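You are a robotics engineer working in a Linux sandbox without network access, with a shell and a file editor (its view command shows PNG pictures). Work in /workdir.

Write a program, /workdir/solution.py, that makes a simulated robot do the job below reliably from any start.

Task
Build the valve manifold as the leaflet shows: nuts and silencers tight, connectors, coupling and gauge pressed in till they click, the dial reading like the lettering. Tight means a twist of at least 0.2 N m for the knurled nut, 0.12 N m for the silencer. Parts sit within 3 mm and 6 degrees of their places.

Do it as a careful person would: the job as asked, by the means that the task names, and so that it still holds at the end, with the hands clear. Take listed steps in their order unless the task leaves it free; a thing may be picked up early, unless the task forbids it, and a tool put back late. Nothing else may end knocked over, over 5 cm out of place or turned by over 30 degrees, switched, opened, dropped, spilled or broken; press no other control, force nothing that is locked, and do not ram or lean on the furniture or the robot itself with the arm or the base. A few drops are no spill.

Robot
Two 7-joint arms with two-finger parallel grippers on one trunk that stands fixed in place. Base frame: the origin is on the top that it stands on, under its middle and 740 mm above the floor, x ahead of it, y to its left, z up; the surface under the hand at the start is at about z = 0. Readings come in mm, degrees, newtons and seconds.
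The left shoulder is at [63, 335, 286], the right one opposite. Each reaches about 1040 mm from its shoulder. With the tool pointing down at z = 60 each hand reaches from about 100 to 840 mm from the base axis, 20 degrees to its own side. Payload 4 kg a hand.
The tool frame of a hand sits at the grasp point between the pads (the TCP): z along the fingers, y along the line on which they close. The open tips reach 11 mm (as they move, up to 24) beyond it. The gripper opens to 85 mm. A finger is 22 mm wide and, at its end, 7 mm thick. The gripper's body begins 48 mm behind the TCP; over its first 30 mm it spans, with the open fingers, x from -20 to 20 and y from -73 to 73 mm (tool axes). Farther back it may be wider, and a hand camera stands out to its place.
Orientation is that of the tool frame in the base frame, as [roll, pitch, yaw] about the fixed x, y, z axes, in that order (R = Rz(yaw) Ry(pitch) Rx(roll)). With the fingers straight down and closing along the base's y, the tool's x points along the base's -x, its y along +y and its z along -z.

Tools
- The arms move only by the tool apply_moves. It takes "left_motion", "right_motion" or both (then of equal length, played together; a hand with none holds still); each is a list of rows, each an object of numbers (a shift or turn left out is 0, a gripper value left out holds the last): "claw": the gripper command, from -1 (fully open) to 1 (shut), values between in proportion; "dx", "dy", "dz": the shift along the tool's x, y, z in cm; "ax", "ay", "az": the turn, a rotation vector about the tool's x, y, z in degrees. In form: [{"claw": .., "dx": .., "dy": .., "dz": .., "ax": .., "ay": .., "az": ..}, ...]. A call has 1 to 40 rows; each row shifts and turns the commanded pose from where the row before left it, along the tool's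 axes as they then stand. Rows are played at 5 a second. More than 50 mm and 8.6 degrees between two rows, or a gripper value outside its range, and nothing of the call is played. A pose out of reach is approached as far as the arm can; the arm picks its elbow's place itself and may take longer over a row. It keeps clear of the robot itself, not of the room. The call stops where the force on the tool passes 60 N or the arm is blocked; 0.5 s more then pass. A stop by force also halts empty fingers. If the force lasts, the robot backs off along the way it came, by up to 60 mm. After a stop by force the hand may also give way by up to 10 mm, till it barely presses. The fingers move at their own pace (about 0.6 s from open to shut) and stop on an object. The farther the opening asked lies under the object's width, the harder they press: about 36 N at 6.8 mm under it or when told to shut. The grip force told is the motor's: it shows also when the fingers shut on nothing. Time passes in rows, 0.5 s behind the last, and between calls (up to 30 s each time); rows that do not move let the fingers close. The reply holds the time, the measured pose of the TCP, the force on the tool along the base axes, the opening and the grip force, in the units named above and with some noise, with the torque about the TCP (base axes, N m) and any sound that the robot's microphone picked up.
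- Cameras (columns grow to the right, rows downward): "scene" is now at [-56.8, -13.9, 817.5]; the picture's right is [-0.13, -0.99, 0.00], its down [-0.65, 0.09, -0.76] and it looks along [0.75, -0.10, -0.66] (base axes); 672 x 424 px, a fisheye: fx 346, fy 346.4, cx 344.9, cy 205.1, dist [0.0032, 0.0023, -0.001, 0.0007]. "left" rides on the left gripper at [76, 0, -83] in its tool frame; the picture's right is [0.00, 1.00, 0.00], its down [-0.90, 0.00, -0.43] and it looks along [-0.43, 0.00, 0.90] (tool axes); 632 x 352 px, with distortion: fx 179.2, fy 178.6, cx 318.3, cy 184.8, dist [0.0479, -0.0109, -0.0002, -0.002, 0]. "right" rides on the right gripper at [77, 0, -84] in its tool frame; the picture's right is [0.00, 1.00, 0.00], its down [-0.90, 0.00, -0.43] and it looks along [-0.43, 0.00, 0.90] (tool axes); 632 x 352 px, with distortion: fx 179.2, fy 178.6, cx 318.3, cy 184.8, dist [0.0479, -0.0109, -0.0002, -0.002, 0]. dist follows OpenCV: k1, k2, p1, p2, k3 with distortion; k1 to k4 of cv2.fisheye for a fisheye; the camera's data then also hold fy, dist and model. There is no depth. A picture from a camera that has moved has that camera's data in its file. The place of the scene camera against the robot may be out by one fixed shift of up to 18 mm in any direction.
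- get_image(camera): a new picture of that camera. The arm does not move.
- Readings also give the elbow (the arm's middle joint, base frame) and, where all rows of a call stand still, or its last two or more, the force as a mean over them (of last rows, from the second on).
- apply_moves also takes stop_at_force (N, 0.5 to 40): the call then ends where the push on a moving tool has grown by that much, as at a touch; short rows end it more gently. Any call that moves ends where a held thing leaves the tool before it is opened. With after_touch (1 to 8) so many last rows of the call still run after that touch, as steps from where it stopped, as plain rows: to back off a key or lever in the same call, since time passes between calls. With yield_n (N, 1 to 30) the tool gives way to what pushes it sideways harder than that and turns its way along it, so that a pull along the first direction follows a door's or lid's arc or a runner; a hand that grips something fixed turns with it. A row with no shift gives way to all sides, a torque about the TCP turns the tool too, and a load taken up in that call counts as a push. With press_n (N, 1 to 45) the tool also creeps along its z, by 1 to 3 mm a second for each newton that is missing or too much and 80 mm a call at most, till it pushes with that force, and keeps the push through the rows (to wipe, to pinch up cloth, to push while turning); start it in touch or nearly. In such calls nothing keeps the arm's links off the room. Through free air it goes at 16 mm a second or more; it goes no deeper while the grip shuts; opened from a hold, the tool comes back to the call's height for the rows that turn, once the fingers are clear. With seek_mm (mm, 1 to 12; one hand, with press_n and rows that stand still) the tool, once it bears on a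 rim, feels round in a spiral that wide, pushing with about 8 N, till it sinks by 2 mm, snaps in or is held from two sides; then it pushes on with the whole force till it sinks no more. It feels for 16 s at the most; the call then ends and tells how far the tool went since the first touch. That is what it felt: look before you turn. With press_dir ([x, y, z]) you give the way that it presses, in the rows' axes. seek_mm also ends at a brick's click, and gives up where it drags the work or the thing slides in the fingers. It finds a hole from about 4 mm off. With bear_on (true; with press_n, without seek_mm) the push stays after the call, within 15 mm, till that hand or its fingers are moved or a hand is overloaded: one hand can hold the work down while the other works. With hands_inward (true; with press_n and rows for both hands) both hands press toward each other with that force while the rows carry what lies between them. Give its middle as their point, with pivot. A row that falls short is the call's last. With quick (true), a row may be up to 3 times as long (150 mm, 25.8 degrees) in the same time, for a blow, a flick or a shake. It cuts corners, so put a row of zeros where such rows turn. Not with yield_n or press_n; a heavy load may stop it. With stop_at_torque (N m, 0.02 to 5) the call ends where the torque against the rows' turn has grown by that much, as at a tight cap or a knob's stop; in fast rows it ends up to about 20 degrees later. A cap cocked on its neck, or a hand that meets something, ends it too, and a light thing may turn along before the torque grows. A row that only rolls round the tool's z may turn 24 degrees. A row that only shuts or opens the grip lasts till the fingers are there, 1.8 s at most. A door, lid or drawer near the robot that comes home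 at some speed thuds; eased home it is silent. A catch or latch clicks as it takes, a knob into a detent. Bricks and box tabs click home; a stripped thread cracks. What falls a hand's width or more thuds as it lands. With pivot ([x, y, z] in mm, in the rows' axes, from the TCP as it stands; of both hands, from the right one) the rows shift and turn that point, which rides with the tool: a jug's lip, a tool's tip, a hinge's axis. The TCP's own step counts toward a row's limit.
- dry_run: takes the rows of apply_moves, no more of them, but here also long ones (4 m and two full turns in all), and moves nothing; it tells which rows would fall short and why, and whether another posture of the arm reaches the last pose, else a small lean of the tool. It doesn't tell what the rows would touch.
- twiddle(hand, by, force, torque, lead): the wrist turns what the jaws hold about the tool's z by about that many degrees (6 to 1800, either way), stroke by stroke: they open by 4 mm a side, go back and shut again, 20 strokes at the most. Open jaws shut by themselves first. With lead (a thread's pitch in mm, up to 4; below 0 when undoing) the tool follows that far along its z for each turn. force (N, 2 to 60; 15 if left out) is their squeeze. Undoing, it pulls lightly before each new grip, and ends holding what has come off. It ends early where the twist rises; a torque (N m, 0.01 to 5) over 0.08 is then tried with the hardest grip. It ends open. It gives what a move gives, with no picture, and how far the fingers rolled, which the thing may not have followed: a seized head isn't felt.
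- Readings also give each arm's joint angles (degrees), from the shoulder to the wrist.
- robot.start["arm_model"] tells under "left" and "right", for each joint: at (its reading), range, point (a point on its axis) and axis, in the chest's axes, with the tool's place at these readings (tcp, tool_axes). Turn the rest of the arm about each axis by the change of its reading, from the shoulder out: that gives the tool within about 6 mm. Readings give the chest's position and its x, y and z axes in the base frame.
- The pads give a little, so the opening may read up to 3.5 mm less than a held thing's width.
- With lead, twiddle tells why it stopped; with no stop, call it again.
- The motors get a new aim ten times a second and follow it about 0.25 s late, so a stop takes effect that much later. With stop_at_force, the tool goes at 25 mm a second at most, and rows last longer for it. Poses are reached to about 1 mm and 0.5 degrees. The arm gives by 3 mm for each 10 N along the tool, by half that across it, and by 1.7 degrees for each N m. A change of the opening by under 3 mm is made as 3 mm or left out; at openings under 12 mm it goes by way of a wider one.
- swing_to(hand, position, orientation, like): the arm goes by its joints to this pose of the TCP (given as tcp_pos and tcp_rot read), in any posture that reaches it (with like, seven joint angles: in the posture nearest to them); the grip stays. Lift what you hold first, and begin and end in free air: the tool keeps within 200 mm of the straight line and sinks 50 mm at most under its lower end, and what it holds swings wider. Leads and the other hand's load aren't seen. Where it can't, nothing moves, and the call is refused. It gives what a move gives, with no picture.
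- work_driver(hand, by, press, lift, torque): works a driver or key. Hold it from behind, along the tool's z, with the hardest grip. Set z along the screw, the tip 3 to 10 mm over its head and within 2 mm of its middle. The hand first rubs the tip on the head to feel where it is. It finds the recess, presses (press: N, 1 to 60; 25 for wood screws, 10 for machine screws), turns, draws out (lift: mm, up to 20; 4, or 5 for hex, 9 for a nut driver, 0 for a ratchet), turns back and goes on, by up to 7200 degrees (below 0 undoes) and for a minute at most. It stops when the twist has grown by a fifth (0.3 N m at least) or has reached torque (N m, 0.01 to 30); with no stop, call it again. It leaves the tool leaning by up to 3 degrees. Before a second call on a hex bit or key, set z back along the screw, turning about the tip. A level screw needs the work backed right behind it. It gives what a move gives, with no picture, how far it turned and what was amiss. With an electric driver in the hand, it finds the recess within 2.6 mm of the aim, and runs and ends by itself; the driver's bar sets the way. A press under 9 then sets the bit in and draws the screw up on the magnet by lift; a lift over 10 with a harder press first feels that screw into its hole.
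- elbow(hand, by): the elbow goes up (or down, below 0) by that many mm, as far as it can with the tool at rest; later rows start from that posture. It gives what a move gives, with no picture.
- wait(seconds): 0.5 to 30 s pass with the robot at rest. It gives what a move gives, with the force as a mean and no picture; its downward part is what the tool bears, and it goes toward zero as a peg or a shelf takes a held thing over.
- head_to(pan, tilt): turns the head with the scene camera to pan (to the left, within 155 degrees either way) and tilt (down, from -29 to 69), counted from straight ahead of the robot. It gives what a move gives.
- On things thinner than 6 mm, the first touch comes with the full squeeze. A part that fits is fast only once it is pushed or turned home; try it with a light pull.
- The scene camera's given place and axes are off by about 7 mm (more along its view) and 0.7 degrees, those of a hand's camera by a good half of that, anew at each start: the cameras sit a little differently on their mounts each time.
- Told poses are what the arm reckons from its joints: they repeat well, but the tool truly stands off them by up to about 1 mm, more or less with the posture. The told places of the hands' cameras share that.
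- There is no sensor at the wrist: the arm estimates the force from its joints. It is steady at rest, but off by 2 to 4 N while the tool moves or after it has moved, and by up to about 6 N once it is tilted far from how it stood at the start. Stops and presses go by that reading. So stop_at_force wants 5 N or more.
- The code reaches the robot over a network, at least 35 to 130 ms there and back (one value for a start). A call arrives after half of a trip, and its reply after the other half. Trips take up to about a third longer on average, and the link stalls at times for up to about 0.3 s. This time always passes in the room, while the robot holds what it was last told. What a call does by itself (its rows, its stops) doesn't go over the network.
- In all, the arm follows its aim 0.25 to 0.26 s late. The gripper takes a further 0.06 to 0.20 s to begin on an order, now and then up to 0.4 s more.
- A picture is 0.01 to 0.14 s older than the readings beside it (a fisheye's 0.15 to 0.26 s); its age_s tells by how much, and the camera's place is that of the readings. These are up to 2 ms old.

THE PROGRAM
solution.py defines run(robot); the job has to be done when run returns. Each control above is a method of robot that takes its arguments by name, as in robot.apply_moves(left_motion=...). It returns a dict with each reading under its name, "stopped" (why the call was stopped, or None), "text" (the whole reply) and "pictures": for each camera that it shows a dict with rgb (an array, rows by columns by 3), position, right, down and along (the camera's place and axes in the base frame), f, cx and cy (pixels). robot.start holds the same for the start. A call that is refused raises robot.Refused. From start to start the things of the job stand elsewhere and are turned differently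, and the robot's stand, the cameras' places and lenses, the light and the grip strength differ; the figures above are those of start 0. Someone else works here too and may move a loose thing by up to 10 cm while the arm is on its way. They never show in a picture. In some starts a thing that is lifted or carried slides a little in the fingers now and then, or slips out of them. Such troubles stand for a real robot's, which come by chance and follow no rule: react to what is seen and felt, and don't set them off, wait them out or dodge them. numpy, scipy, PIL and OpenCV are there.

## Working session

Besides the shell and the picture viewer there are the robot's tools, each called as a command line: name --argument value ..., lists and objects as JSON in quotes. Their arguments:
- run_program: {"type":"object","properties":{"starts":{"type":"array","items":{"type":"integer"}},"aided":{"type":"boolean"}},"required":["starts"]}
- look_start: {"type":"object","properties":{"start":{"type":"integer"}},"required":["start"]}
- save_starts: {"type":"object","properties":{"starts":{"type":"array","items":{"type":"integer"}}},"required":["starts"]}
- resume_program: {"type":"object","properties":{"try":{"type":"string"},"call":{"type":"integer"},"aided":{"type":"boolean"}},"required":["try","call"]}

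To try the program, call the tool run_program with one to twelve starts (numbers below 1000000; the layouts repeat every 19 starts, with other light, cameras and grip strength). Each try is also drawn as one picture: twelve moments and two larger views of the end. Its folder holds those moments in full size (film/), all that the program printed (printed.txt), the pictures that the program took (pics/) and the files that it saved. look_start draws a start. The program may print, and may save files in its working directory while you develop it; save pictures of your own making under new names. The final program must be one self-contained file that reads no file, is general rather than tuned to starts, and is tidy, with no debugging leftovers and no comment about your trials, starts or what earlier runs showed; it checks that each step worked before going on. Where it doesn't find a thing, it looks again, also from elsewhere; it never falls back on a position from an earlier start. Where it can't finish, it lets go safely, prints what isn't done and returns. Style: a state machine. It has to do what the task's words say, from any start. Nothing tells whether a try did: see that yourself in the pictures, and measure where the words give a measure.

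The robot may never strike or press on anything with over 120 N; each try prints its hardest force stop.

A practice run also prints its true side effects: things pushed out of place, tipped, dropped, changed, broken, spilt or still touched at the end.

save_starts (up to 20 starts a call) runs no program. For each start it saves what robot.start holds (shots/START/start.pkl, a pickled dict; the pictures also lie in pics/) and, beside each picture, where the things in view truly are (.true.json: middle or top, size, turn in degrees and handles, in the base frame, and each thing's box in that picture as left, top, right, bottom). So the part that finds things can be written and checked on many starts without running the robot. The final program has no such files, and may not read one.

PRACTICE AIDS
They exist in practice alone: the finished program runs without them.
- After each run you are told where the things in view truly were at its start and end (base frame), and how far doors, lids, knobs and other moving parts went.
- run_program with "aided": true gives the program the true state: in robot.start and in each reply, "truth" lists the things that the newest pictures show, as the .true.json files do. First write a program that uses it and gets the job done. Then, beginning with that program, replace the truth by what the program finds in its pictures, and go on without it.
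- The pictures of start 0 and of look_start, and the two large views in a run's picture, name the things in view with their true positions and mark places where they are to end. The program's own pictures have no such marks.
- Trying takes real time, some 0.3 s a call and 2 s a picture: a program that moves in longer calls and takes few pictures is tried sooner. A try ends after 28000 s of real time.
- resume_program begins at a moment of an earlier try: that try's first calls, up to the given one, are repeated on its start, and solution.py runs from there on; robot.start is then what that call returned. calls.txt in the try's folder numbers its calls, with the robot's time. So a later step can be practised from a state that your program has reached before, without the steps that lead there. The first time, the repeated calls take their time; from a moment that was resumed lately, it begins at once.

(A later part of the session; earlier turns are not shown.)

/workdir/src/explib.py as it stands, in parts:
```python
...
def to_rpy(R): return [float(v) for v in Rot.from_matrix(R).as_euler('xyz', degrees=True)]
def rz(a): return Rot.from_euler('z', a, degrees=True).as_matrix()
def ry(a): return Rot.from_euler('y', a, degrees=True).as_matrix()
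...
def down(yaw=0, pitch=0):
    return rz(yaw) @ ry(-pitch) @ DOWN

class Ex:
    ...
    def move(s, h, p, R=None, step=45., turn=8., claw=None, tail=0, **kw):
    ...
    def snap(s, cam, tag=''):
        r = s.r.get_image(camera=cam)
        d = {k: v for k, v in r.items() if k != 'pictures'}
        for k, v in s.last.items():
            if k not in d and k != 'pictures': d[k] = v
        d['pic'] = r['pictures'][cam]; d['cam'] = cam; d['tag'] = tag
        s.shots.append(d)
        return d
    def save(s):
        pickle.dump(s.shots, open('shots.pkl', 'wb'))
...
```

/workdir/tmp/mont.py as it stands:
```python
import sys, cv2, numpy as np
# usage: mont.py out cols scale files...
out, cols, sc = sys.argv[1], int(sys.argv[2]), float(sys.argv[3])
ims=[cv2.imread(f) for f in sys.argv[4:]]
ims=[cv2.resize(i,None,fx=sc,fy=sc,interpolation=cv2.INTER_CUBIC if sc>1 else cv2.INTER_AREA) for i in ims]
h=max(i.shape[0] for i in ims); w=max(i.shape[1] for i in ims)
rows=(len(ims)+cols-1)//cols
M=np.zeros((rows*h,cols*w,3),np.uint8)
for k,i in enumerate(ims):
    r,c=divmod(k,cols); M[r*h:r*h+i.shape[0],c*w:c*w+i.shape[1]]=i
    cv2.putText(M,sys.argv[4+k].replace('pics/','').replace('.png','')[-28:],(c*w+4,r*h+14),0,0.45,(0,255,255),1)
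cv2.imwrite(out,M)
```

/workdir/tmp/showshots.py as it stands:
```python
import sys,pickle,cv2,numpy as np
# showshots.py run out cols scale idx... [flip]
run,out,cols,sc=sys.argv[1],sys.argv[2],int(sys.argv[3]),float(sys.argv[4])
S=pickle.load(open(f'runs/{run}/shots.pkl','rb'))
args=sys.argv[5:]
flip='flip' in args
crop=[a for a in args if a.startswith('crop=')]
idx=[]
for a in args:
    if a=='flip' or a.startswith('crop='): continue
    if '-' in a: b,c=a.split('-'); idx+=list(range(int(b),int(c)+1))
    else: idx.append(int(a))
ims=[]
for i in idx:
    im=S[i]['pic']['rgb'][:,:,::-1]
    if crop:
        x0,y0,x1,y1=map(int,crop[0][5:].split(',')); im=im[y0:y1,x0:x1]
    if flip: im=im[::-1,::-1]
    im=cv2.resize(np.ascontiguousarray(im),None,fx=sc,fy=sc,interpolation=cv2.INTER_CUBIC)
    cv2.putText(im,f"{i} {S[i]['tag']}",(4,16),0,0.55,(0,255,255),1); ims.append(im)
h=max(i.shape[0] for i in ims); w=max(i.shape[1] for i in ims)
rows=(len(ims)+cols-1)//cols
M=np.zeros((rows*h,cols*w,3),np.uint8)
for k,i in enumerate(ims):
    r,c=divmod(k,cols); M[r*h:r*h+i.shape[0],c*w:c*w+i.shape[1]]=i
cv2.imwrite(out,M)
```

View /workdir/tmp/m.png

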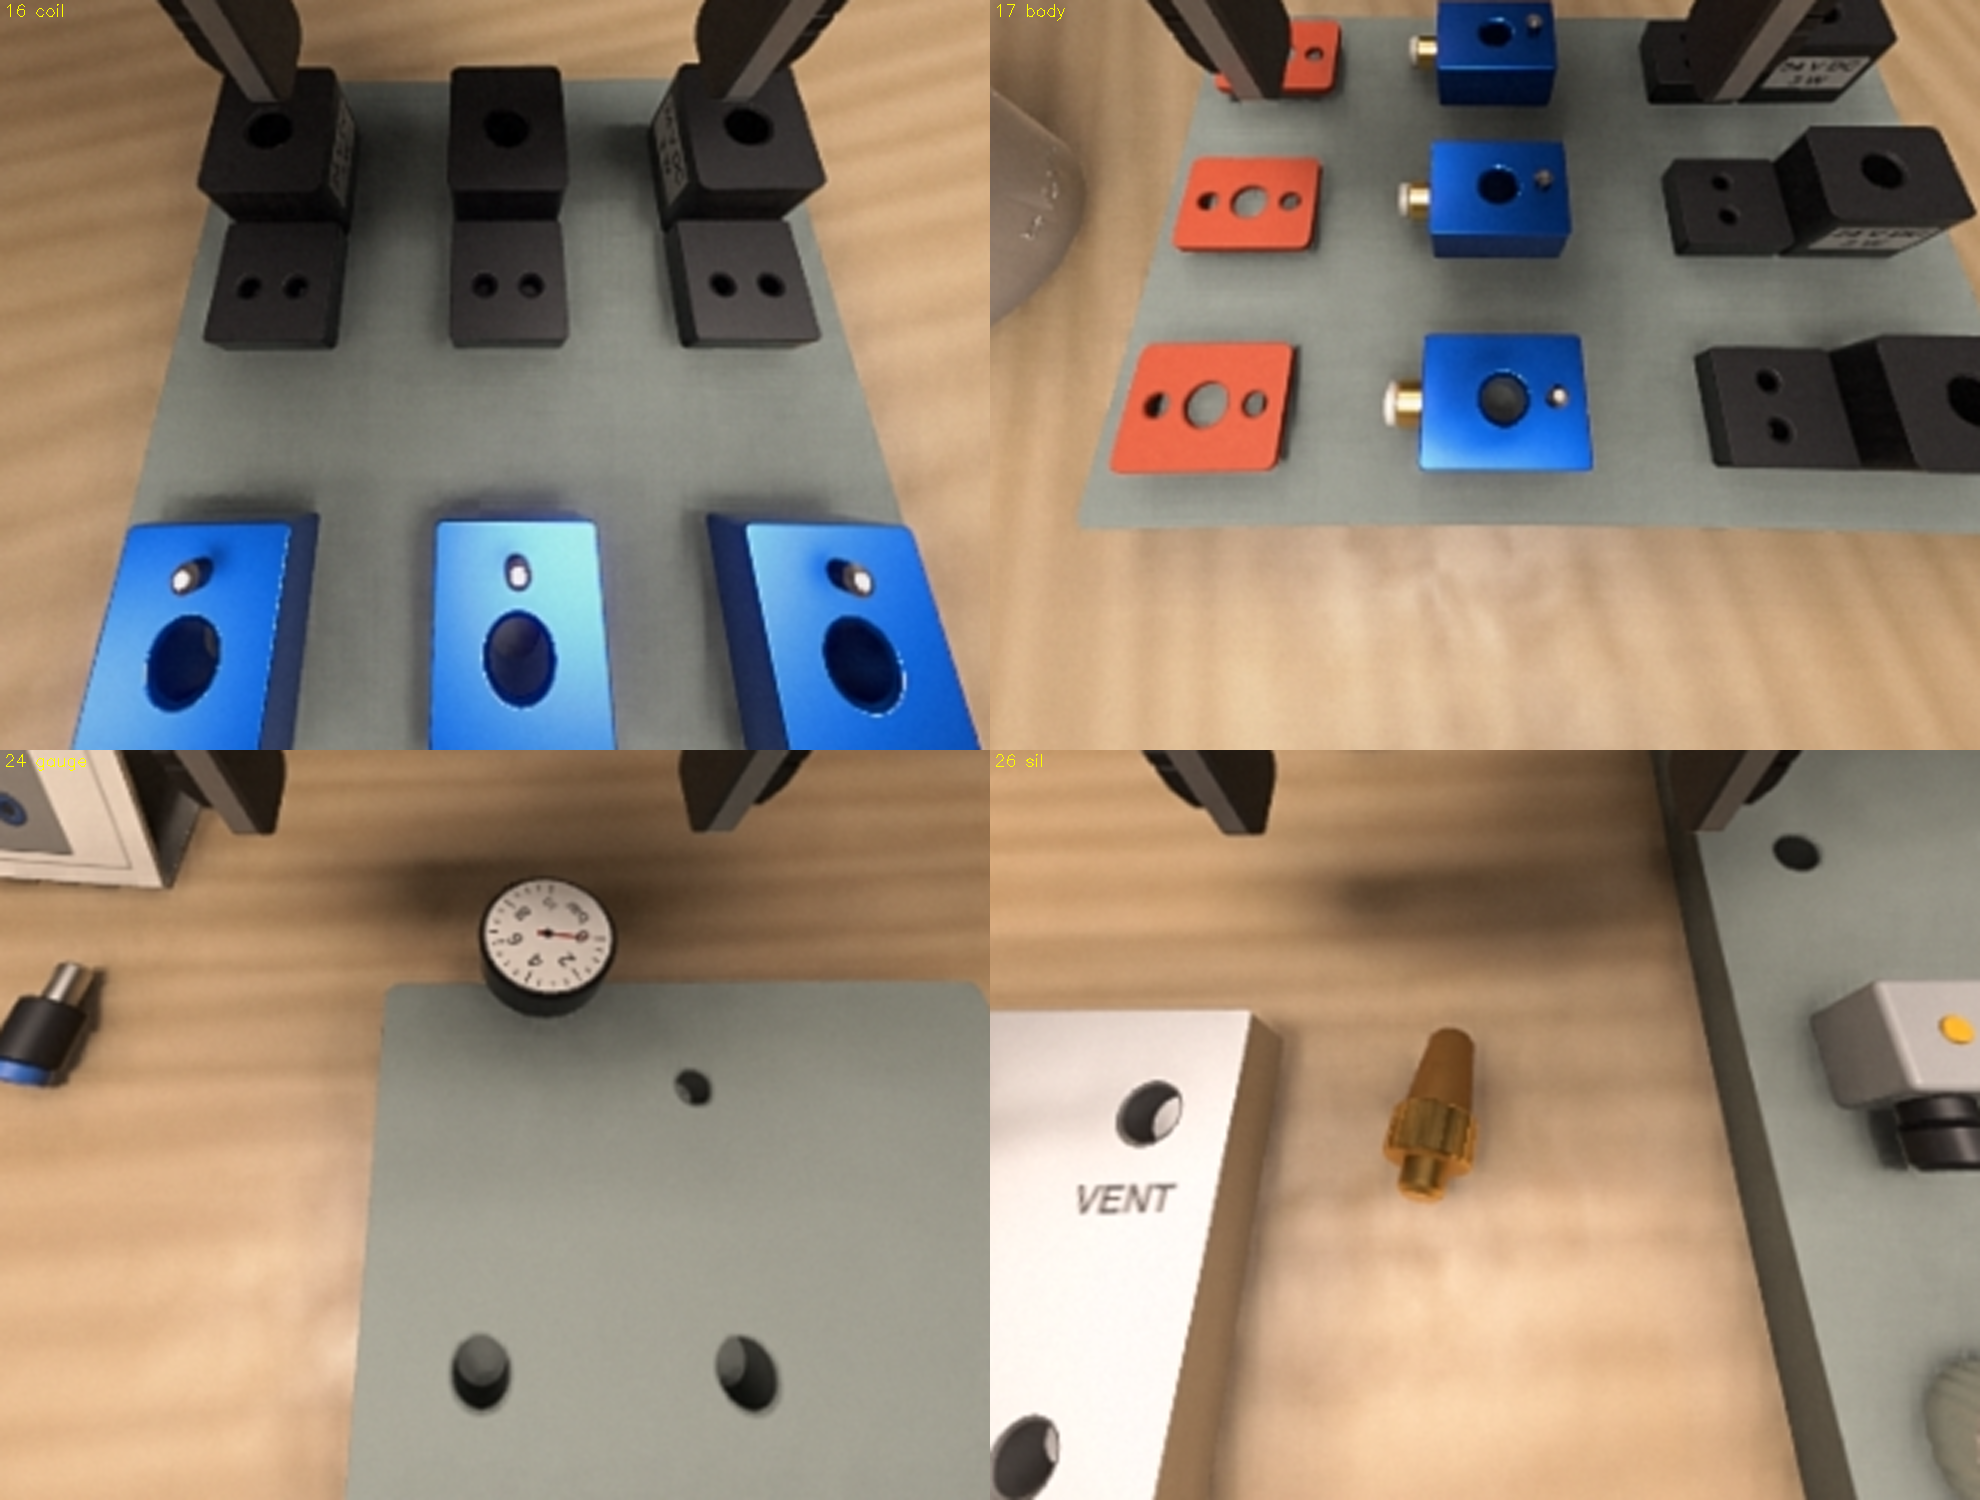

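```bash
cd /workdir; cat > tmp/k1.py <<'E'
import pickle, numpy as np
from scipy.spatial.transform import Rotation as Rot
np.set_printoptions(precision=2,suppress=True,linewidth=150)
def zero(m):
    P=np.array(m['point']);A=np.array(m['axis']);A/=np.linalg.norm(A,axis=1,keepdims=True)
    R=np.eye(3);t=np.zeros(3);Ps=[];As=[]
    for i in range(7):
        Ps.append(R@P[i]+t);As.append(R@A[i])
        Ri=Rot.from_rotvec(A[i]*np.radians(-m['at'][i])).as_matrix()
        t=t+R@(P[i]-Ri@P[i]);R=R@Ri
    return np.array(Ps),np.array(As),R@np.array(m['tcp'])+t,(R@np.array(m['tool_axes']).T)
for s in (0,7):
  d=pickle.load(open(f'shots/{s}/start.pkl','rb'))
  for h in ('left','right'):
    P,A,t,R=zero(d['arm_model'][h]); print(s,h); print(np.c_[P,A]); print(t,R.ravel())
S=pickle.load(open('runs/003_start1/shots.pkl','rb'))
print([ (k,v) for k,v in S[24].items() if 'allow' in k])
E
python3 tmp/k1.py; python3 tmp/mont.py tmp/m.png 3 1 shots/{4,6,10,15,12,18}/pics/000_right.png
```

```text
0 left
[[  60.    330.   -128.3     0.      0.     -1.  ]
 [  60.    335.33    0.     -0.      1.      0.  ]
 [  59.95  341.75  210.38   -0.     -0.      1.  ]
 [  59.94  335.41  420.81   -0.      1.      0.  ]
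 [  59.99  329.01  629.2    -0.     -0.      1.  ]
 [  59.97  328.79  735.17   -0.      1.      0.  ]
 [  59.98  328.69  902.67    0.     -0.      1.  ]]
[  60.01  328.68 1044.67] [-1.  0.  0. -0. -1. -0.  0. -0.  1.]
0 right
[[  60.   -330.   -128.3     0.      0.      1.  ]
 [  59.97 -335.37   -0.     -0.      1.      0.  ]
 [  60.03 -341.73  210.42    0.      0.     -1.  ]
 [  59.96 -335.39  420.81    0.      1.      0.  ]
 [  59.97 -329.01  629.32    0.      0.     -1.  ]
 [  59.98 -328.81  735.25    0.      1.      0.  ]
 [  60.   -328.73  902.65    0.      0.     -1.  ]]
[  60.   -328.71 1044.75] [-1. -0. -0.  0. -1. -0. -0. -0.  1.]
7 left
[[  60.    330.   -128.3     0.      0.     -1.  ]
 [  59.96  335.35    0.      0.      1.      0.  ]
 [  60.01  341.77  210.41    0.     -0.      1.  ]
 [  59.98  335.37  420.82    0.      1.      0.  ]
 [  59.95  328.94  629.27   -0.     -0.      1.  ]
 [  59.98  328.8   735.25    0.      1.      0.  ]
 [  60.07  328.59  902.75   -0.     -0.      1.  ]]
[  60.12  328.59 1044.75] [-1. -0. -0.  0. -1. -0. -0. -0.  1.]
7 right
[[  60.   -330.   -128.3     0.      0.      1.  ]
 [  59.99 -335.36    0.     -0.      1.      0.  ]
 [  60.   -341.77  210.47    0.      0.     -1.  ]
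 [  60.   -335.33  420.81    0.      1.      0.  ]
 [  60.01 -329.06  629.21   -0.      0.     -1.  ]
 [  60.01 -328.8   735.15    0.      1.      0.  ]
 [  60.01 -328.69  902.55   -0.      0.     -1.  ]]
[  60.05 -328.71 1044.65] [-1. -0.  0.  0. -1. -0.  0. -0.  1.]
[("right joints allow a turn about the tool's z of", [340.0, -70.0])]
```

View /workdir/tmp/m.png

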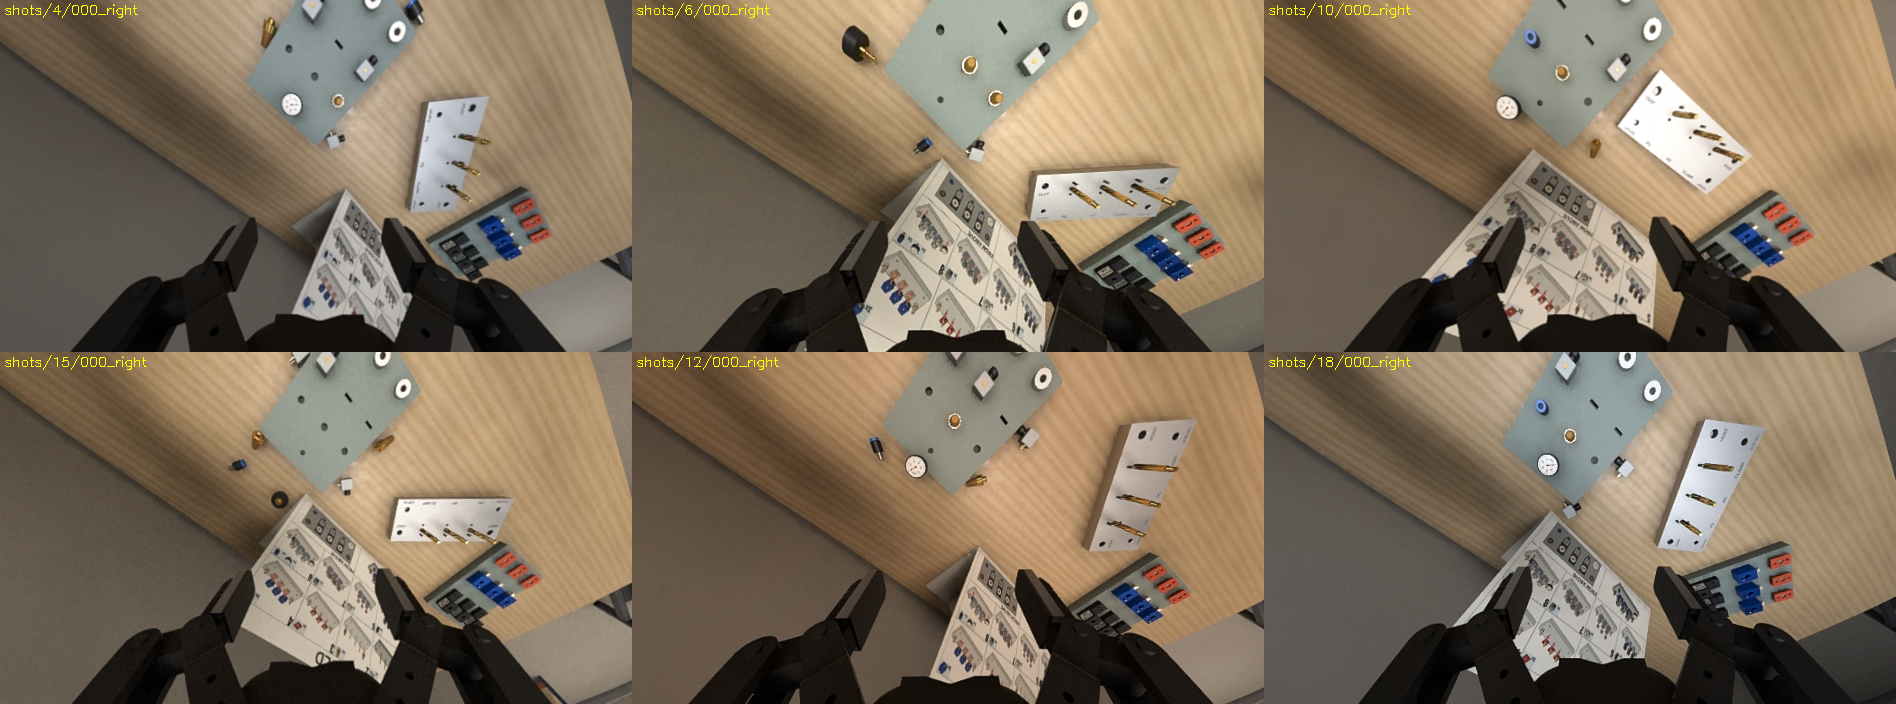

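```bash
cd /workdir; cat >> src/explib.py <<'E'

SIGN = {'left': np.array([-1, 1, 1, 1, 1, 1, 1.]), 'right': np.array([1, 1, -1, 1, -1, 1, -1.])}
SH = {'left': np.array([60, 330, 286.]), 'right': np.array([60, -330, 286.])}
def ik(h, p, R, psi=0.):
    S = SH[h]; W = np.array(p) - 309.5 * R[:, 2]; d = W - S; D = np.linalg.norm(d); d = d / D
    L1, L2 = 420.8, 314.4
    a = (L1 * L1 - L2 * L2 + D * D) / (2 * D)
    if a >= L1: return None
    r = math.sqrt(L1 * L1 - a * a)
    up = np.array([0, 0, 1.]) - d[2] * d; up /= np.linalg.norm(up); side = np.cross(up, d)
    E = S + a * d + r * (math.cos(math.radians(psi)) * up + math.sin(math.radians(psi)) * side)
    u = (E - S) / L1; f = (W - E) / L2
    a1 = math.degrees(math.atan2(d[1], d[0])); uu = rz(a1).T @ u
    sg = 1 if uu[0] >= 0 or abs(psi) > 1 else -1
    a1 = math.degrees(math.atan2(sg * u[1], sg * u[0])); q2 = sg * math.degrees(math.acos(u[2]))
    R2 = rz(a1) @ ry(q2); g = R2.T @ f
    a3 = math.degrees(math.atan2(g[1], g[0])); q4 = math.degrees(math.acos(g[2]))
    M = (R2 @ rz(a3) @ ry(q4)).T @ R @ np.diag([-1, -1, 1.])
    q6 = math.degrees(math.acos(np.clip(M[2, 2], -1, 1)))
    a5 = math.degrees(math.atan2(M[1, 2], M[0, 2])); a7 = math.degrees(math.atan2(M[2, 1], -M[2, 0]))
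    if abs(a5) > 100: a5 = (a5 + 360) % 360 - 180; a7 = (a7 + 360) % 360 - 180; q6 = -q6
    return [float(v) for v in SIGN[h] * np.array([a1, q2, a3, q4, a5, q6, a7])]
def st(e, h):
    l = e.last
    return f"t{l['time']:.1f} p{l[h+'_tcp_pos']} r{l[h+'_tcp_rot']} F{l[h+'_wrist_force']} T{l[h+'_wrist_torque']} w{l[h+'_gripper_width']} g{l[h+'_grasp_force']} st:{l['stopped']}"
def swing(e, h, p, R, psi=0.):
    q = ik(h, p, R, psi)
    try:
        e.last = e.r.swing_to(hand=h, position=[float(v) for v in p], orientation=to_rpy(R), like=q)
    except e.r.Refused as x:
        print('refused', x); return
    e.cmd[h] = (np.array(p, float), R)
    print('swing like', np.round(q), '->', e.last[h + '_joint angles'], st(e, h))
def aim(target, dist, yaw, pitch, ang=15):
    """tool pose whose camera sees the target ang degrees off the tool's z, toward the fingers"""
    R = down(yaw, pitch)
    d = R @ np.array([-math.sin(math.radians(ang)), 0, math.cos(math.radians(ang))])
    return np.array(target, float) - d * dist - R @ np.array([76., 0, -83]), R
E
cat > src/e2.py <<'E'

def run(robot):
    e = Ex(robot)
    t0 = time.time()
    h = 'left'
    r = robot.dry_run(left_motion=[{'dx': 25., 'dz': 20.}, {'az': 200.}]); print('DRY', {k: v for k, v in r.items()})
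    r = robot.dry_run(left_motion=[{'dx': 5., 'dz': 5.}]); print('DRY', {k: v for k, v in r.items()})
    e.move('right', [400, -350, 300], tail=1)
    swing(e, h, [300, 100, 250], down(0)); print(e.last['text'])
    for d in ([0.3, 0, 0], [0.3, 0, 0], [0.3, 0, 0], [-1, 0, 0], [0, 0.5, 0], [0, 0.5, 0], [0, -2, 0], [0, 0, 0.5], [0, 0, 0.5], [0, 0, -2], [0, 0, 0], [0, 0, 0], [20, 0, 0], [0, 0, 0], [-20, 0, 0], [0, 0, 0], [0, 0, -50], [0, 0, 0], [0, 0, 50]):
        e.move(h, e.cmd[h][0] + d); print(d, np.round(e.cmd[h][0], 1), st(e, h), e.last[h + '_joint angles'])
    print('time', time.time() - t0)
    c = np.array([235, 35, 22.])
    for h, yaws in (('left', (-17, 40, 100, 160, -75, -130)), ('right', (-17, -75, -130, 40, 100, 160))):
        for k, yaw in enumerate(yaws):
            p, R = aim(c, 200, yaw, 0, 12)
            if k == 0 or k == 3 + (h == 'left'): swing(e, h, p + [0, 0, 80], R)
            e.move(h, p, R, tail=2); e.snap(h, f'plate {yaw}'); print(yaw, st(e, h), e.last[h + '_joint angles'])
            if k in (0, 2):
                p, R = aim(c, 290, yaw, 15, 15)
                e.move(h, p, R, tail=2); e.snap(h, f'plate {yaw} tilt'); print(yaw, st(e, h), e.last[h + '_joint angles'])
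        e.move(h, e.cmd[h][0] + [0, 0, 100])
        swing(e, h, [400, 400 if h == 'left' else -400, 300], down(0))
    print('time', time.time() - t0)
    h = 'left'
    for k, (c, yaw, pitch, dist) in enumerate((([306, 339, 40], -18, 0, 165), ([390, 310, 40], -18, 0, 150), ([350, 300, 40], 72, 0, 150), ([350, 300, 40], 72, 25, 160), ([330, 340, 40], 162, 0, 150), ([330, 340, 40], 162, 30, 160), ([350, 300, 40], -108, 25, 160))):
        p, R = aim(c, dist, yaw, pitch, 20)
        if k in (0, 6):
            e.move(h, e.cmd[h][0] * [1, 1, 0] + [0, 0, 250]); swing(e, h, p + [0, 0, 120], R)
        e.move(h, p, R, tail=2); e.snap(h, f'A {yaw}'); print(yaw, st(e, h), e.last[h + '_joint angles'])
    e.move(h, e.cmd[h][0] + [0, 0, 150])
    h = 'right'
    for k, (c, yaw, pitch, dist) in enumerate((([300, -324, 40], 4, 0, 160), ([400, -310, 40], 4, 0, 160), ([350, -320, 40], 94, 0, 160), ([350, -320, 40], 94, 30, 160), ([300, -324, 40], 175, 0, 160), ([350, -324, 40], 175, 30, 160), ([350, -320, 40], -86, 25, 160))):
        p, R = aim(c, dist, yaw, pitch, 20)
        if k in (0, 6):
            e.move(h, e.cmd[h][0] * [1, 1, 0] + [0, 0, 250]); swing(e, h, p + [0, 0, 120], R)
        e.move(h, p, R, tail=2); e.snap(h, f'B {yaw}'); print(yaw, st(e, h), e.last[h + '_joint angles'])
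    e.move(h, e.cmd[h][0] + [0, 0, 150])
    swing(e, h, [250, -100, 250], down(150, 20)); e.snap(h, 'mast')
    swing(e, h, [350, -100, 300], down(150, 50)); e.snap(h, 'mast')
    e.snap('left', 'other'); e.snap('scene')
    print('time', time.time() - t0)
    e.save()
E
cat src/explib.py src/e2.py > solution.py
```

```text
(no output)
```

run_program --starts '[16]'

```text
start 16: the program ran to its end; ended at 165 s after 107 calls; force stops 0; side effects: none; picture: runs/004_start16/film.png
truly, at the start (base frame, mm): valve manifold middle [235.0, 35.0, 49.0], turned -107.0 degrees; seal plate middle [253.0, 420.0, 31.0], turned -108.0 degrees; valve body middle [325.0, 397.0, 37.0], turned -108.0 degrees; solenoid coil middle [418.0, 368.0, 38.0], turned -108.0 degrees; seal plate middle [235.0, 362.0, 31.0], turned -108.0 degrees; valve body middle [306.0, 339.0, 37.0], turned -108.0 degrees; solenoid coil middle [400.0, 310.0, 38.0], turned -108.0 degrees; seal plate middle [216.0, 304.0, 31.0], turned -108.0 degrees; valve body middle [288.0, 281.0, 37.0], turned -108.0 degrees; solenoid coil middle [381.0, 252.0, 38.0], turned -108.0 degrees; knurled nut middle [227.0, -267.0, 29.0], turned -176.0 degrees; coil connector middle [293.0, -263.0, 31.0], turned -86.0 degrees; knurled nut middle [231.0, -328.0, 29.0], turned -176.0 degrees; coil connector middle [297.0, -324.0, 31.0], turned -86.0 degrees; knurled nut middle [235.0, -389.0, 29.0], turned -176.0 degrees; coil connector middle [301.0, -384.0, 31.0], turned -86.0 degrees
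truly, at the end (base frame, mm): valve manifold middle [235.0, 35.0, 49.0], turned -107.0 degrees; seal plate middle [253.0, 420.0, 31.0], turned -108.0 degrees; valve body middle [325.0, 397.0, 37.0], turned -108.0 degrees; solenoid coil middle [418.0, 368.0, 38.0], turned -108.0 degrees; seal plate middle [235.0, 362.0, 31.0], turned -108.0 degrees; valve body middle [306.0, 339.0, 37.0], turned -108.0 degrees; solenoid coil middle [400.0, 310.0, 38.0], turned -108.0 degrees; seal plate middle [216.0, 304.0, 31.0], turned -108.0 degrees; valve body middle [288.0, 281.0, 37.0], turned -108.0 degrees; solenoid coil middle [381.0, 252.0, 38.0], turned -108.0 degrees; knurled nut middle [227.0, -267.0, 29.0], turned -176.0 degrees; coil connector middle [293.0, -263.0, 31.0], turned -86.0 degrees; knurled nut middle [231.0, -328.0, 29.0], turned -176.0 degrees; coil connector middle [297.0, -324.0, 31.0], turned -86.0 degrees; knurled nut middle [235.0, -389.0, 29.0], turned -176.0 degrees; coil connector middle [301.0, -384.0, 31.0], turned -86.0 degrees
7, 109.4] r[-179.9, 21.7, -107.3] F[1.1, 1.1, 0.6] T[-0.29, 0.23, -0.01] w85.1 g0.0 st:None [61.6, 106.2, 144.0, 134.3, -61.4, 117.1, -175.5]
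swing like [-17.  13.  -0. 113. -22.  70. -45.] -> [-15.8, 12.8, 1.9, 113.2, -21.7, 70.3, -44.2] t124.7 p[352.7, 309.1, 229.8] r[180.0, 24.8, 72.2] F[-1.3, 1.7, 1.1] T[-0.39, -0.05, 0.23] w85.1 g0.0 st:None
-108 t126.3 p[352.5, 308.4, 110.0] r[179.9, 25.0, 71.9] F[0.4, -0.4, 2.6] T[-0.05, 0.02, -0.13] w85.1 g0.0 st:None [-17.0, 26.7, 0.5, 122.9, -27.6, 48.9, -32.7]
swing like [   2.   -0.   -0.  123.   -0.   57. -178.] -> [91.3, 15.5, 107.7, 124.6, -16.9, 61.5, -150.7] t134.2 p[321.1, -322.7, 227.3] r[179.9, -0.2, -176.0] F[0.2, -1.8, -0.7] T[0.36, 0.04, -0.03] w85.1 g0.1 st:None
4 t135.9 p[321.3, -322.4, 107.3] r[180.0, 0.0, -175.9] F[-0.6, 0.5, 0.2] T[0.12, -0.1, -0.04] w85.1 g0.0 st:None [54.3, 27.0, 70.8, 137.6, -41.1, 40.6, -128.0]
4 t137.6 p[421.3, -308.3, 107.3] r[180.0, 0.0, -175.9] F[-1.1, -0.3, -0.2] T[0.21, -0.17, -0.12] w85.1 g0.0 st:None [47.3, 37.1, 64.3, 120.4, -44.4, 50.9, -132.6]
94 t141.0 p[348.4, -299.1, 107.5] r[179.8, 0.1, -86.0] F[-0.6, -1.3, 0.7] T[0.37, -0.19, 0.0] w85.1 g0.1 st:None [38.5, 20.8, 41.7, 132.2, -24.7, 34.7, -64.0]
94 t143.0 p[350.5, -335.6, 109.3] r[-179.8, 29.8, -85.9] F[-1.5, -0.9, -0.7] T[-0.03, -0.32, -0.22] w85.1 g0.1 st:None [-10.4, 29.0, 23.7, 125.7, -43.0, 56.4, -19.1]
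175 t146.3 p[278.9, -322.4, 107.4] r[-179.8, 0.0, -5.1] F[-0.5, -0.1, 0.7] T[0.19, -0.24, -0.06] w85.1 g0.1 st:None [13.4, 10.8, 13.8, 143.2, -6.2, 26.4, 0.7]
175 t148.2 p[364.9, -325.7, 108.8] r[-179.8, 29.9, -4.9] F[-1.3, 0.3, 0.8] T[0.08, -0.26, -0.14] w85.1 g0.0 st:None [7.0, 37.9, 12.6, 102.9, -8.3, 70.2, 5.0]
swing like [ 28.   9.  -0. 118.  25.  66.  53.] -> [24.6, 9.5, -3.9, 117.9, 25.6, 66.0, 52.2] t153.0 p[349.1, -310.4, 229.7] r[-179.9, 25.1, 94.0] F[-0.6, -1.4, -1.0] T[0.3, -0.25, 0.01] w85.1 g0.1 st:None
-86 t154.6 p[349.4, -310.8, 109.5] r[-179.9, 25.1, 93.9] F[-1.5, -0.9, 0.6] T[0.3, -0.45, 0.13] w85.1 g0.1 st:None [28.7, 24.4, 1.1, 128.2, 33.6, 43.3, 38.4]
swing like [ 32.   9.   0. 112. -19.  70. -54.] -> [33.2, 8.4, 1.3, 112.5, -18.9, 69.8, -53.6] t162.3 p[249.6, -100.1, 250.0] r[-179.9, 19.8, -29.9] F[-0.6, -1.3, 0.2] T[0.32, -0.02, -0.16] w85.1 g0.1 st:None
swing like [ 13.  33.  -0.  84. -32. 102. -38.] -> [12.7, 32.7, 0.1, 83.9, -32.0, 102.5, -38.2] t164.8 p[350.5, -99.5, 300.1] r[180.0, 50.0, -29.9] F[-1.3, -0.8, 1.4] T[-0.07, -0.16, -0.15] w85.1 g0.1 st:None
time 105.35898470878601
```

```bash
cd /workdir; head -90 runs/004_start16/printed.txt | cut -c1-420 | grep -v "^left_\|^right_\|^chest"
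```

```text
DRY {'stopped': None, 'text': 'left hand would fall short: row 1, 2 (row 1: joint 4 at its end (1 is at the shoulder); short by 35.0 mm and 0.0 degrees; no clear posture reaches the last pose from here; it does with the tool turned by [-6.0, 14.0, 0.0] degrees about the base axes)', 'left hand would fall short': 'row 1, 2 (row 1: joint 4 at its end (1 is at the shoulder); short by 35.0 mm and 0.0 degrees; no clear po
DRY {'stopped': None, 'text': 'every row is in reach', 'every row is in reach': '', 'pictures': {}}
swing like [ 44.   7.   0. 110.   0.  63. 136.] -> [40.5, 7.5, -3.5, 109.8, 0.6, 63.0, 135.9] t6.8 p[300.2, 99.7, 250.0] r[179.8, -0.1, 179.9] F[0.2, 0.1, 0.9] T[0.01, 0.32, -0.18] w85.1 g0.0 st:None
time: 6.8
head pan, tilt: [-12.0, 52.0]
[0.3, 0, 0] [300.3 100.  250. ] t7.6 p[300.3, 99.9, 249.9] r[179.8, -0.1, 179.9] F[0.1, 0.1, 0.9] T[0.01, 0.31, -0.17] w85.1 g0.1 st:None [40.5, 7.5, -3.5, 109.7, 0.5, 63.0, 135.9]
[0.3, 0, 0] [300.6 100.  250. ] t8.4 p[300.3, 99.9, 249.9] r[179.8, -0.1, 179.9] F[0.2, 0.1, 0.8] T[0.01, 0.32, -0.17] w85.1 g0.0 st:None [40.5, 7.5, -3.5, 109.7, 0.6, 63.0, 135.9]
[0.3, 0, 0] [300.9 100.  250. ] t9.2 p[301.0, 100.0, 249.8] r[179.8, -0.1, 179.9] F[-0.1, 0.1, 0.9] T[-0.1, 0.33, 0.01] w85.1 g0.1 st:None [40.4, 7.6, -3.4, 109.6, 0.6, 63.0, 136.0]
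[-1, 0, 0] [299.9 100.  250. ] t9.9 p[300.0, 99.9, 249.8] r[179.8, -0.1, 179.9] F[0.2, 0.5, 1.6] T[-0.17, 0.31, 0.08] w85.1 g0.0 st:None [40.5, 7.5, -3.5, 109.8, 0.6, 63.0, 135.9]
[0, 0.5, 0] [299.9 100.5 250. ] t10.8 p[300.0, 99.9, 249.8] r[179.8, -0.1, 179.9] F[0.2, 0.5, 1.7] T[-0.17, 0.31, 0.08] w85.1 g0.1 st:None [40.5, 7.5, -3.5, 109.7, 0.6, 63.0, 135.9]
[0, 0.5, 0] [299.9 101.  250. ] t11.5 p[300.3, 101.2, 249.7] r[179.8, -0.1, 179.9] F[0.5, 0.1, 1.3] T[0.01, 0.21, 0.01] w85.1 g0.1 st:None [40.4, 7.4, -3.4, 109.8, 0.5, 63.0, 136.1]
[0, -2, 0] [299.9  99.  250. ] t12.3 p[299.8, 99.1, 249.8] r[179.8, -0.1, 179.9] F[0.2, 1.9, 0.7] T[-0.03, 0.22, -0.01] w85.1 g0.0 st:None [40.6, 7.6, -3.6, 109.7, 0.6, 63.0, 135.7]
[0, 0, 0.5] [299.9  99.  250.5] t13.1 p[299.8, 99.0, 250.5] r[179.8, -0.1, 179.9] F[0.0, 1.6, 0.3] T[-0.17, 0.21, -0.01] w85.1 g0.0 st:None [40.6, 7.5, -3.6, 109.5, 0.6, 63.2, 135.8]
[0, 0, 0.5] [299.9  99.  251. ] t13.9 p[299.8, 99.0, 250.4] r[179.8, -0.1, 179.9] F[0.0, 1.4, 0.4] T[-0.14, 0.23, -0.02] w85.1 g0.1 st:None [40.6, 7.5, -3.6, 109.5, 0.6, 63.2, 135.8]
[0, 0, -2] [299.9  99.  249. ] t14.7 p[300.2, 99.0, 249.1] r[179.8, -0.1, 179.9] F[-0.2, 0.7, 1.1] T[-0.06, 0.2, -0.02] w85.1 g0.0 st:None [40.6, 7.6, -3.6, 109.7, 0.6, 62.9, 135.7]
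[0, 0, 0] [299.9  99.  249. ] t15.5 p[300.2, 99.0, 249.0] r[179.8, -0.1, 179.9] F[-0.3, 0.7, 1.3] T[-0.04, 0.19, -0.01] w85.1 g0.1 st:None [40.6, 7.6, -3.6, 109.7, 0.6, 62.9, 135.7]
[0, 0, 0] [299.9  99.  249. ] t16.2 p[300.2, 99.0, 249.1] r[179.8, -0.1, 179.9] F[-0.2, 0.8, 1.3] T[-0.07, 0.2, -0.01] w85.1 g0.1 st:None [40.6, 7.6, -3.6, 109.7, 0.6, 62.9, 135.7]
[20, 0, 0] [319.9  99.  249. ] t17.0 p[319.5, 99.3, 249.3] r[179.8, -0.3, 179.9] F[-0.5, 0.2, 0.2] T[-0.19, 0.19, 0.0] w85.1 g0.2 st:None [38.9, 9.5, -2.9, 107.4, 0.5, 63.4, 138.1]
[0, 0, 0] [319.9  99.  249. ] t17.8 p[320.2, 99.3, 248.9] r[179.8, -0.1, 179.9] F[-1.4, 0.1, 0.5] T[-0.18, 0.2, -0.11] w85.1 g0.0 st:None [38.9, 9.5, -2.8, 107.4, 0.6, 63.3, 138.1]
[-20, 0, 0] [299.9  99.  249. ] t18.6 p[299.4, 98.9, 249.0] r[179.8, 0.0, 179.8] F[0.7, 0.3, 0.8] T[-0.09, 0.44, 0.03] w85.1 g0.1 st:None [40.3, 7.6, -4.0, 109.8, 0.7, 62.8, 135.6]
[0, 0, 0] [299.9  99.  249. ] t19.4 p[299.6, 99.0, 249.0] r[179.8, -0.1, 179.9] F[0.8, 0.2, 0.7] T[-0.07, 0.45, 0.03] w85.1 g0.1 st:None [40.2, 7.6, -4.0, 109.7, 0.6, 62.9, 135.7]
[0, 0, -50] [299.9  99.  199. ] t20.4 p[300.0, 98.5, 198.7] r[179.7, -0.2, 179.9] F[-0.8, 1.5, 1.9] T[-0.29, 0.2, -0.06] w85.1 g0.0 st:None [40.0, 11.8, -4.5, 115.4, 1.2, 53.2, 135.0]
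[0, 0, 0] [299.9  99.  199. ] t21.1 p[300.0, 98.5, 199.2] r[179.8, -0.1, 179.9] F[-0.7, 1.3, 1.9] T[-0.22, 0.14, 0.01] w85.1 g0.1 st:None [40.0, 11.6, -4.5, 115.5, 1.2, 53.2, 135.1]
[0, 0, 50] [299.9  99.  249. ] t22.2 p[299.8, 99.0, 249.1] r[180.0, 0.0, 179.9] F[0.5, 1.2, 1.5] T[-0.15, 0.28, 0.08] w85.1 g0.0 st:None [39.3, 7.5, -5.0, 109.9, 0.8, 62.6, 135.5]
time 12.359297752380371
swing like [ 56.  14.   0. 108.   0.  57. 141.] -> [55.5, 14.6, -0.2, 107.9, 0.1, 57.8, 141.0] t23.6 p[267.6, 24.5, 214.8] r[179.8, -0.2, 163.2] F[-0.1, 0.6, 0.8] T[0.05, 0.23, 0.04] w85.1 g0.1 st:None
-17 t25.0 p[267.7, 24.7, 134.5] r[180.0, -0.1, 162.8] F[-0.1, 1.7, 0.4] T[-0.33, 0.36, 0.1] w85.1 g0.1 st:None [54.4, 22.0, -1.5, 115.5, 0.8, 42.6, 140.9]
-17 t26.8 p[187.4, 49.5, 212.9] r[-179.9, 15.2, 163.0] F[1.8, 2.7, 0.0] T[-0.3, 0.61, -0.09] w85.1 g0.1 st:None [74.7, 2.1, -4.2, 126.2, 19.0, 45.9, 105.6]
40 t29.4 p[261.2, 57.6, 134.9] r[-179.9, 0.0, -139.9] F[-0.4, 0.2, 1.2] T[-0.17, 0.15, -0.13] w85.1 g0.1 st:None [60.7, 18.7, 9.3, 121.2, -4.7, 40.4, 91.6]
100 t32.1 p[228.7, 69.1, 134.8] r[179.9, -0.2, -80.1] F[0.0, 0.2, 1.5] T[0.09, 0.18, -0.08] w85.1 g0.0 st:None [76.1, 16.3, 23.8, 126.4, -10.6, 39.0, 35.2]
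100 t33.9 p[243.5, -14.1, 213.1] r[179.8, 14.7, -80.0] F[0.5, 1.3, 0.7] T[-0.11, 0.31, -0.05] w85.1 g0.0 st:None [80.4, 27.5, 23.5, 92.3, -5.5, 76.1, 23.9]
160 t36.6 p[202.1, 47.0, 135.3] r[179.9, -0.1, -19.9] F[-0.2, 1.6, -0.1] T[-0.14, 0.25, -0.05] w85.1 g0.0 st:None [90.6, 17.9, 34.2, 125.7, -15.5, 40.2, -25.9]
swing like [  61.   15.   -0.  107.    0.   58. -166.] -> [61.9, 15.1, 1.8, 107.2, -0.5, 57.7, -164.9] t44.5 p[243.9, 2.0, 214.6] r[-180.0, 0.1, 105.0] F[-0.7, 0.7, 1.9] T[-0.14, 0.02, -0.2] w85.1 g0.1 st:None
-75 t45.9 p[243.9, 1.7, 134.6] r[-180.0, 0.0, 105.0] F[0.9, 0.6, 1.9] T[0.04, 0.54, -0.12] w85.1 g0.1 st:None [61.9, 22.6, 1.8, 114.5, -1.0, 42.9, -164.4]
-130 t48.4 p[212.8, 9.0, 134.3] r[180.0, 0.0, 49.8] F[0.4, 1.2, 1.2] T[-0.16, 0.2, -0.05] w85.1 g0.0 st:None [53.6, 21.4, -13.8, 117.7, 7.5, 41.7, -121.9]
swing like [ -12.    6.    0.  101.    0.   72. -168.] -> [-10.2, 6.3, 2.2, 101.1, -0.5, 72.5, -167.5] t53.1 p[399.5, 400.2, 300.0] r[-179.7, 0.1, -180.0] F[0.2, 0.4, 1.2] T[-0.01, 0.06, -0.02] w85.1 g0.0 st:None
swing like [ 60.  19.   0. 101.  -0.  60. 103.] -> [56.8, 19.7, -3.5, 100.6, 1.3, 59.9, 102.4] t58.4 p[268.0, 25.2, 214.2] r[-179.9, -0.1, 163.1] F[0.2, -1.2, 0.0] T[0.15, 0.12, -0.19] w85.1 g0.0 st:None
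-17 t59.8 p[268.4, 24.9, 134.6] r[-179.9, -0.1, 163.1] F[-1.3, -1.1, -0.1] T[0.25, -0.3, 0.07] w85.1 g0.0 st:None [57.7, 26.4, -2.3, 107.8, 1.3, 46.0, 102.5]
-17 t61.5 p[186.7, 49.0, 212.7] r[180.0, 15.1, 162.9] F[0.1, 0.2, -0.8] T[0.05, -0.08, 0.02] w85.1 g0.1 st:None [83.1, 19.7, 0.5, 103.1, 16.9, 61.0, 71.4]
-75 t64.2 p[244.3, 1.6, 134.7] r[-179.8, 0.2, 105.2] F[-1.8, 0.1, -0.3] T[0.15, -0.14, 0.15] w85.1 g0.1 st:None [68.5, 23.1, 10.4, 113.9, -5.9, 43.8, 50.5]
-130 t66.7 p[213.3, 8.5, 135.0] r[-179.9, 0.0, 50.0] F[-0.5, 0.3, 1.3] T[0.04, -0.03, -0.02] w85.1 g0.1 st:None [83.8, 22.9, 24.3, 115.8, -13.5, 43.9, -1.4]
-130 t68.5 p[267.9, 73.4, 213.1] r[179.9, 15.0, 49.9] F[-1.4, 1.0, 0.1] T[-0.07, -0.2, -0.04] w85.1 g0.0 st:None [65.9, 34.9, 9.0, 77.5, -7.2, 82.9, -6.1]
swing like [ 63.  22.   0.  96.  -0.  61. 157.] -> [61.3, 22.5, -1.6, 96.2, 0.8, 61.4, 156.8] t77.5 p[261.5, 57.0, 214.7] r[-179.9, 0.0, -140.1] F[-1.0, 0.0, -0.3] T[0.07, -0.21, -0.04] w85.1 g0.1 st:None
40 t78.9 p[260.8, 56.9, 134.3] r[-179.9, 0.0, -140.1] F[-0.5, 0.3, -0.3] T[-0.07, -0.14, -0.02] w85.1 g0.0 st:None [62.1, 28.8, -0.5, 103.2, 0.4, 48.0, 157.1]
100 t81.6 p[228.6, 68.4, 134.5] r[180.0, 0.1, -80.2] F[0.1, 0.5, 0.0] T[-0.05, -0.01, -0.02] w85.1 g0.1 st:None [31.0, 42.2, -57.6, 102.6, 41.3, 59.1, 175.1]
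  stopped None err [8.3 7.8 0.1]
160 t83.8 p[211.0, 54.6, 134.7] r[-180.0, 0.0, -44.1] F[0.1, -0.7, 0.0] T[0.14, 0.1, 0.05] w85.1 g0.2 st:None [31.9, 89.7, -118.8, 106.2, 80.9, 117.5, 175.4]
  stopped None err [ -1.2  -0.8 -55.9]
swing like [ -12.    6.   -0.  101.   -0.   72. -168.] -> [-10.0, 6.5, 2.3, 101.0, -0.4, 72.6, -167.3] t103.0 p[400.2, -400.1, 300.1] r[179.8, 0.0, -179.7] F[-1.5, 0.9, 0.5] T[-0.12, -0.27, 0.02] w85.1 g0.1 st:None
time 60.91673493385315
swing like [  -1.   -0.    0.  122.    0.   58. -161.] -> [-4.3, -0.5, -3.6, 122.1, 0.1, 58.2, -161.3] t105.5 p[324.2, 332.5, 232.1] r[179.8, 0.1, 161.9] F[0.3, 2.2, 2.0] T[-0.19, 0.37, 0.12] w85.1 g0.0 st:None
-18 t107.0 p[324.0, 333.2, 112.3] r[180.0, 0.0, 162.0] F[-0.5, 0.9, 1.5] T[-0.28, 0.09, -0.14] w85.1 g0.0 st:None [-0.9, 14.5, 0.1, 135.2, 0.0, 30.3, -161.1]
-18 t108.7 p[413.8, 302.4, 98.4] r[180.0, 0.0, 162.1] F[-1.4, 2.0, 0.4] T[-0.24, 0.0, 0.02] w85.1 g0.0 st:None [9.6, 24.9, 7.0, 120.9, -5.1, 34.5, -161.1]
72 t112.2 p[357.7, 324.2, 98.1] r[-179.8, 0.0, -107.9] F[-0.2, 0.6, 0.9] T[-0.04, 0.04, 0.06] w85.1 g0.1 st:None [55.7, 63.0, 100.8, 132.6, -63.2, 79.4, -175.2]
  stopped None err [ 0.6  5.5 -1.6]
72 t113.8 p[347.8, 296.8, 108.4] r[-179.9, 21.9, -108.3] F[0.7, 0.6, -0.5] T[-0.18, 0.35, -0.08] w85.1 g0.1 st:None [62.0, 106.7, 144.0, 134.1, -62.0, 117.4, -175.4]
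  stopped None err [ 39.5 -49.3  11.6]
162 t114.7 p[346.0, 298.3, 109.6] r[-179.9, 21.7, -107.7] F[-0.5, 1.0, 0.0] T[-0.23, 0.3, -0.11] w85.1 g0.1 st:None [61.8, 106.2, 144.0, 134.3, -61.5, 117.2, -175.3]
  stopped None err [  1.1 -35.6   0.4]
162 t115.5 p[345.6, 299.7, 109.4] r[-179.9, 21.7, -107.3] F[1.1, 1.1, 0.6] T[-0.29, 0.23, -0.01] w85.1 g0.0 st:None [61.6, 106.2, 144.0, 134.3, -61.4, 117.1, -175.5]
swing like [-17.  13.  -0. 113. -22.  70. -45.] -> [-15.8, 12.8, 1.9, 113.2, -21.7, 70.3, -44.2] t124.7 p[352.7, 309.1, 229.8] r[180.0, 24.8, 72.2] F[-1.3, 1.7, 1.1] T[-0.39, -0.05, 0.23] w85.1 g0.0 st:None
-108 t126.3 p[352.5, 308.4, 110.0] r[179.9, 25.0, 71.9] F[0.4, -0.4, 2.6] T[-0.05, 0.02, -0.13] w85.1 g0.0 st:None [-17.0, 26.7, 0.5, 122.9, -27.6, 48.9, -32.7]
swing like [   2.   -0.   -0.  123.   -0.   57. -178.] -> [91.3, 15.5, 107.7, 124.6, -16.9, 61.5, -150.7] t134.2 p[321.1, -322.7, 227.3] r[179.9, -0.2, -176.0] F[0.2, -1.8, -0.7] T[0.36, 0.04, -0.03] w85.1 g0.1 st:None
4 t135.9 p[321.3, -322.4, 107.3] r[180.0, 0.0, -175.9] F[-0.6, 0.5, 0.2] T[0.12, -0.1, -0.04] w85.1 g0.0 st:None [54.3, 27.0, 70.8, 137.6, -41.1, 40.6, -128.0]
4 t137.6 p[421.3, -308.3, 107.3] r[180.0, 0.0, -175.9] F[-1.1, -0.3, -0.2] T[0.21, -0.17, -0.12] w85.1 g0.0 st:None [47.3, 37.1, 64.3, 120.4, -44.4, 50.9, -132.6]
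94 t141.0 p[348.4, -299.1, 107.5] r[179.8, 0.1, -86.0] F[-0.6, -1.3, 0.7] T[0.37, -0.19, 0.0] w85.1 g0.1 st:None [38.5, 20.8, 41.7, 132.2, -24.7, 34.7, -64.0]
94 t143.0 p[350.5, -335.6, 109.3] r[-179.8, 29.8, -85.9] F[-1.5, -0.9, -0.7] T[-0.03, -0.32, -0.22] w85.1 g0.1 st:None [-10.4, 29.0, 23.7, 125.7, -43.0, 56.4, -19.1]
175 t146.3 p[278.9, -322.4, 107.4] r[-179.8, 0.0, -5.1] F[-0.5, -0.1, 0.7] T[0.19, -0.24, -0.06] w85.1 g0.1 st:None [13.4, 10.8, 13.8, 143.2, -6.2, 26.4, 0.7]
175 t148.2 p[364.9, -325.7, 108.8] r[-179.8, 29.9, -4.9] F[-1.3, 0.3, 0.8] T[0.08, -0.26, -0.14] w85.1 g0.0 st:None [7.0, 37.9, 12.6, 102.9, -8.3, 70.2, 5.0]
swing like [ 28.   9.  -0. 118.  25.  66.  53.] -> [24.6, 9.5, -3.9, 117.9, 25.6, 66.0, 52.2] t153.0 p[349.1, -310.4, 229.7] r[-179.9, 25.1, 94.0] F[-0.6, -1.4, -1.0] T[0.3, -0.25, 0.01] w85.1 g0.1 st:None
-86 t154.6 p[349.4, -310.8, 109.5] r[-179.9, 25.1, 93.9] F[-1.5, -0.9, 0.6] T[0.3, -0.45, 0.13] w85.1 g0.1 st:None [28.7, 24.4, 1.1, 128.2, 33.6, 43.3, 38.4]
swing like [ 32.   9.   0. 112. -19.  70. -54.] -> [33.2, 8.4, 1.3, 112.5, -18.9, 69.8, -53.6] t162.3 p[249.6, -100.1, 250.0] r[-179.9, 19.8, -29.9] F[-0.6, -1.3, 0.2] T[0.32, -0.02, -0.16] w85.1 g0.1 st:None
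```

```bash
cd /workdir; python3 tmp/showshots.py 004_start16 tmp/m.png 3 1 0 4 3 22 23 24 26 28 29 30 31 33 flip
```

```text
(no output)
```

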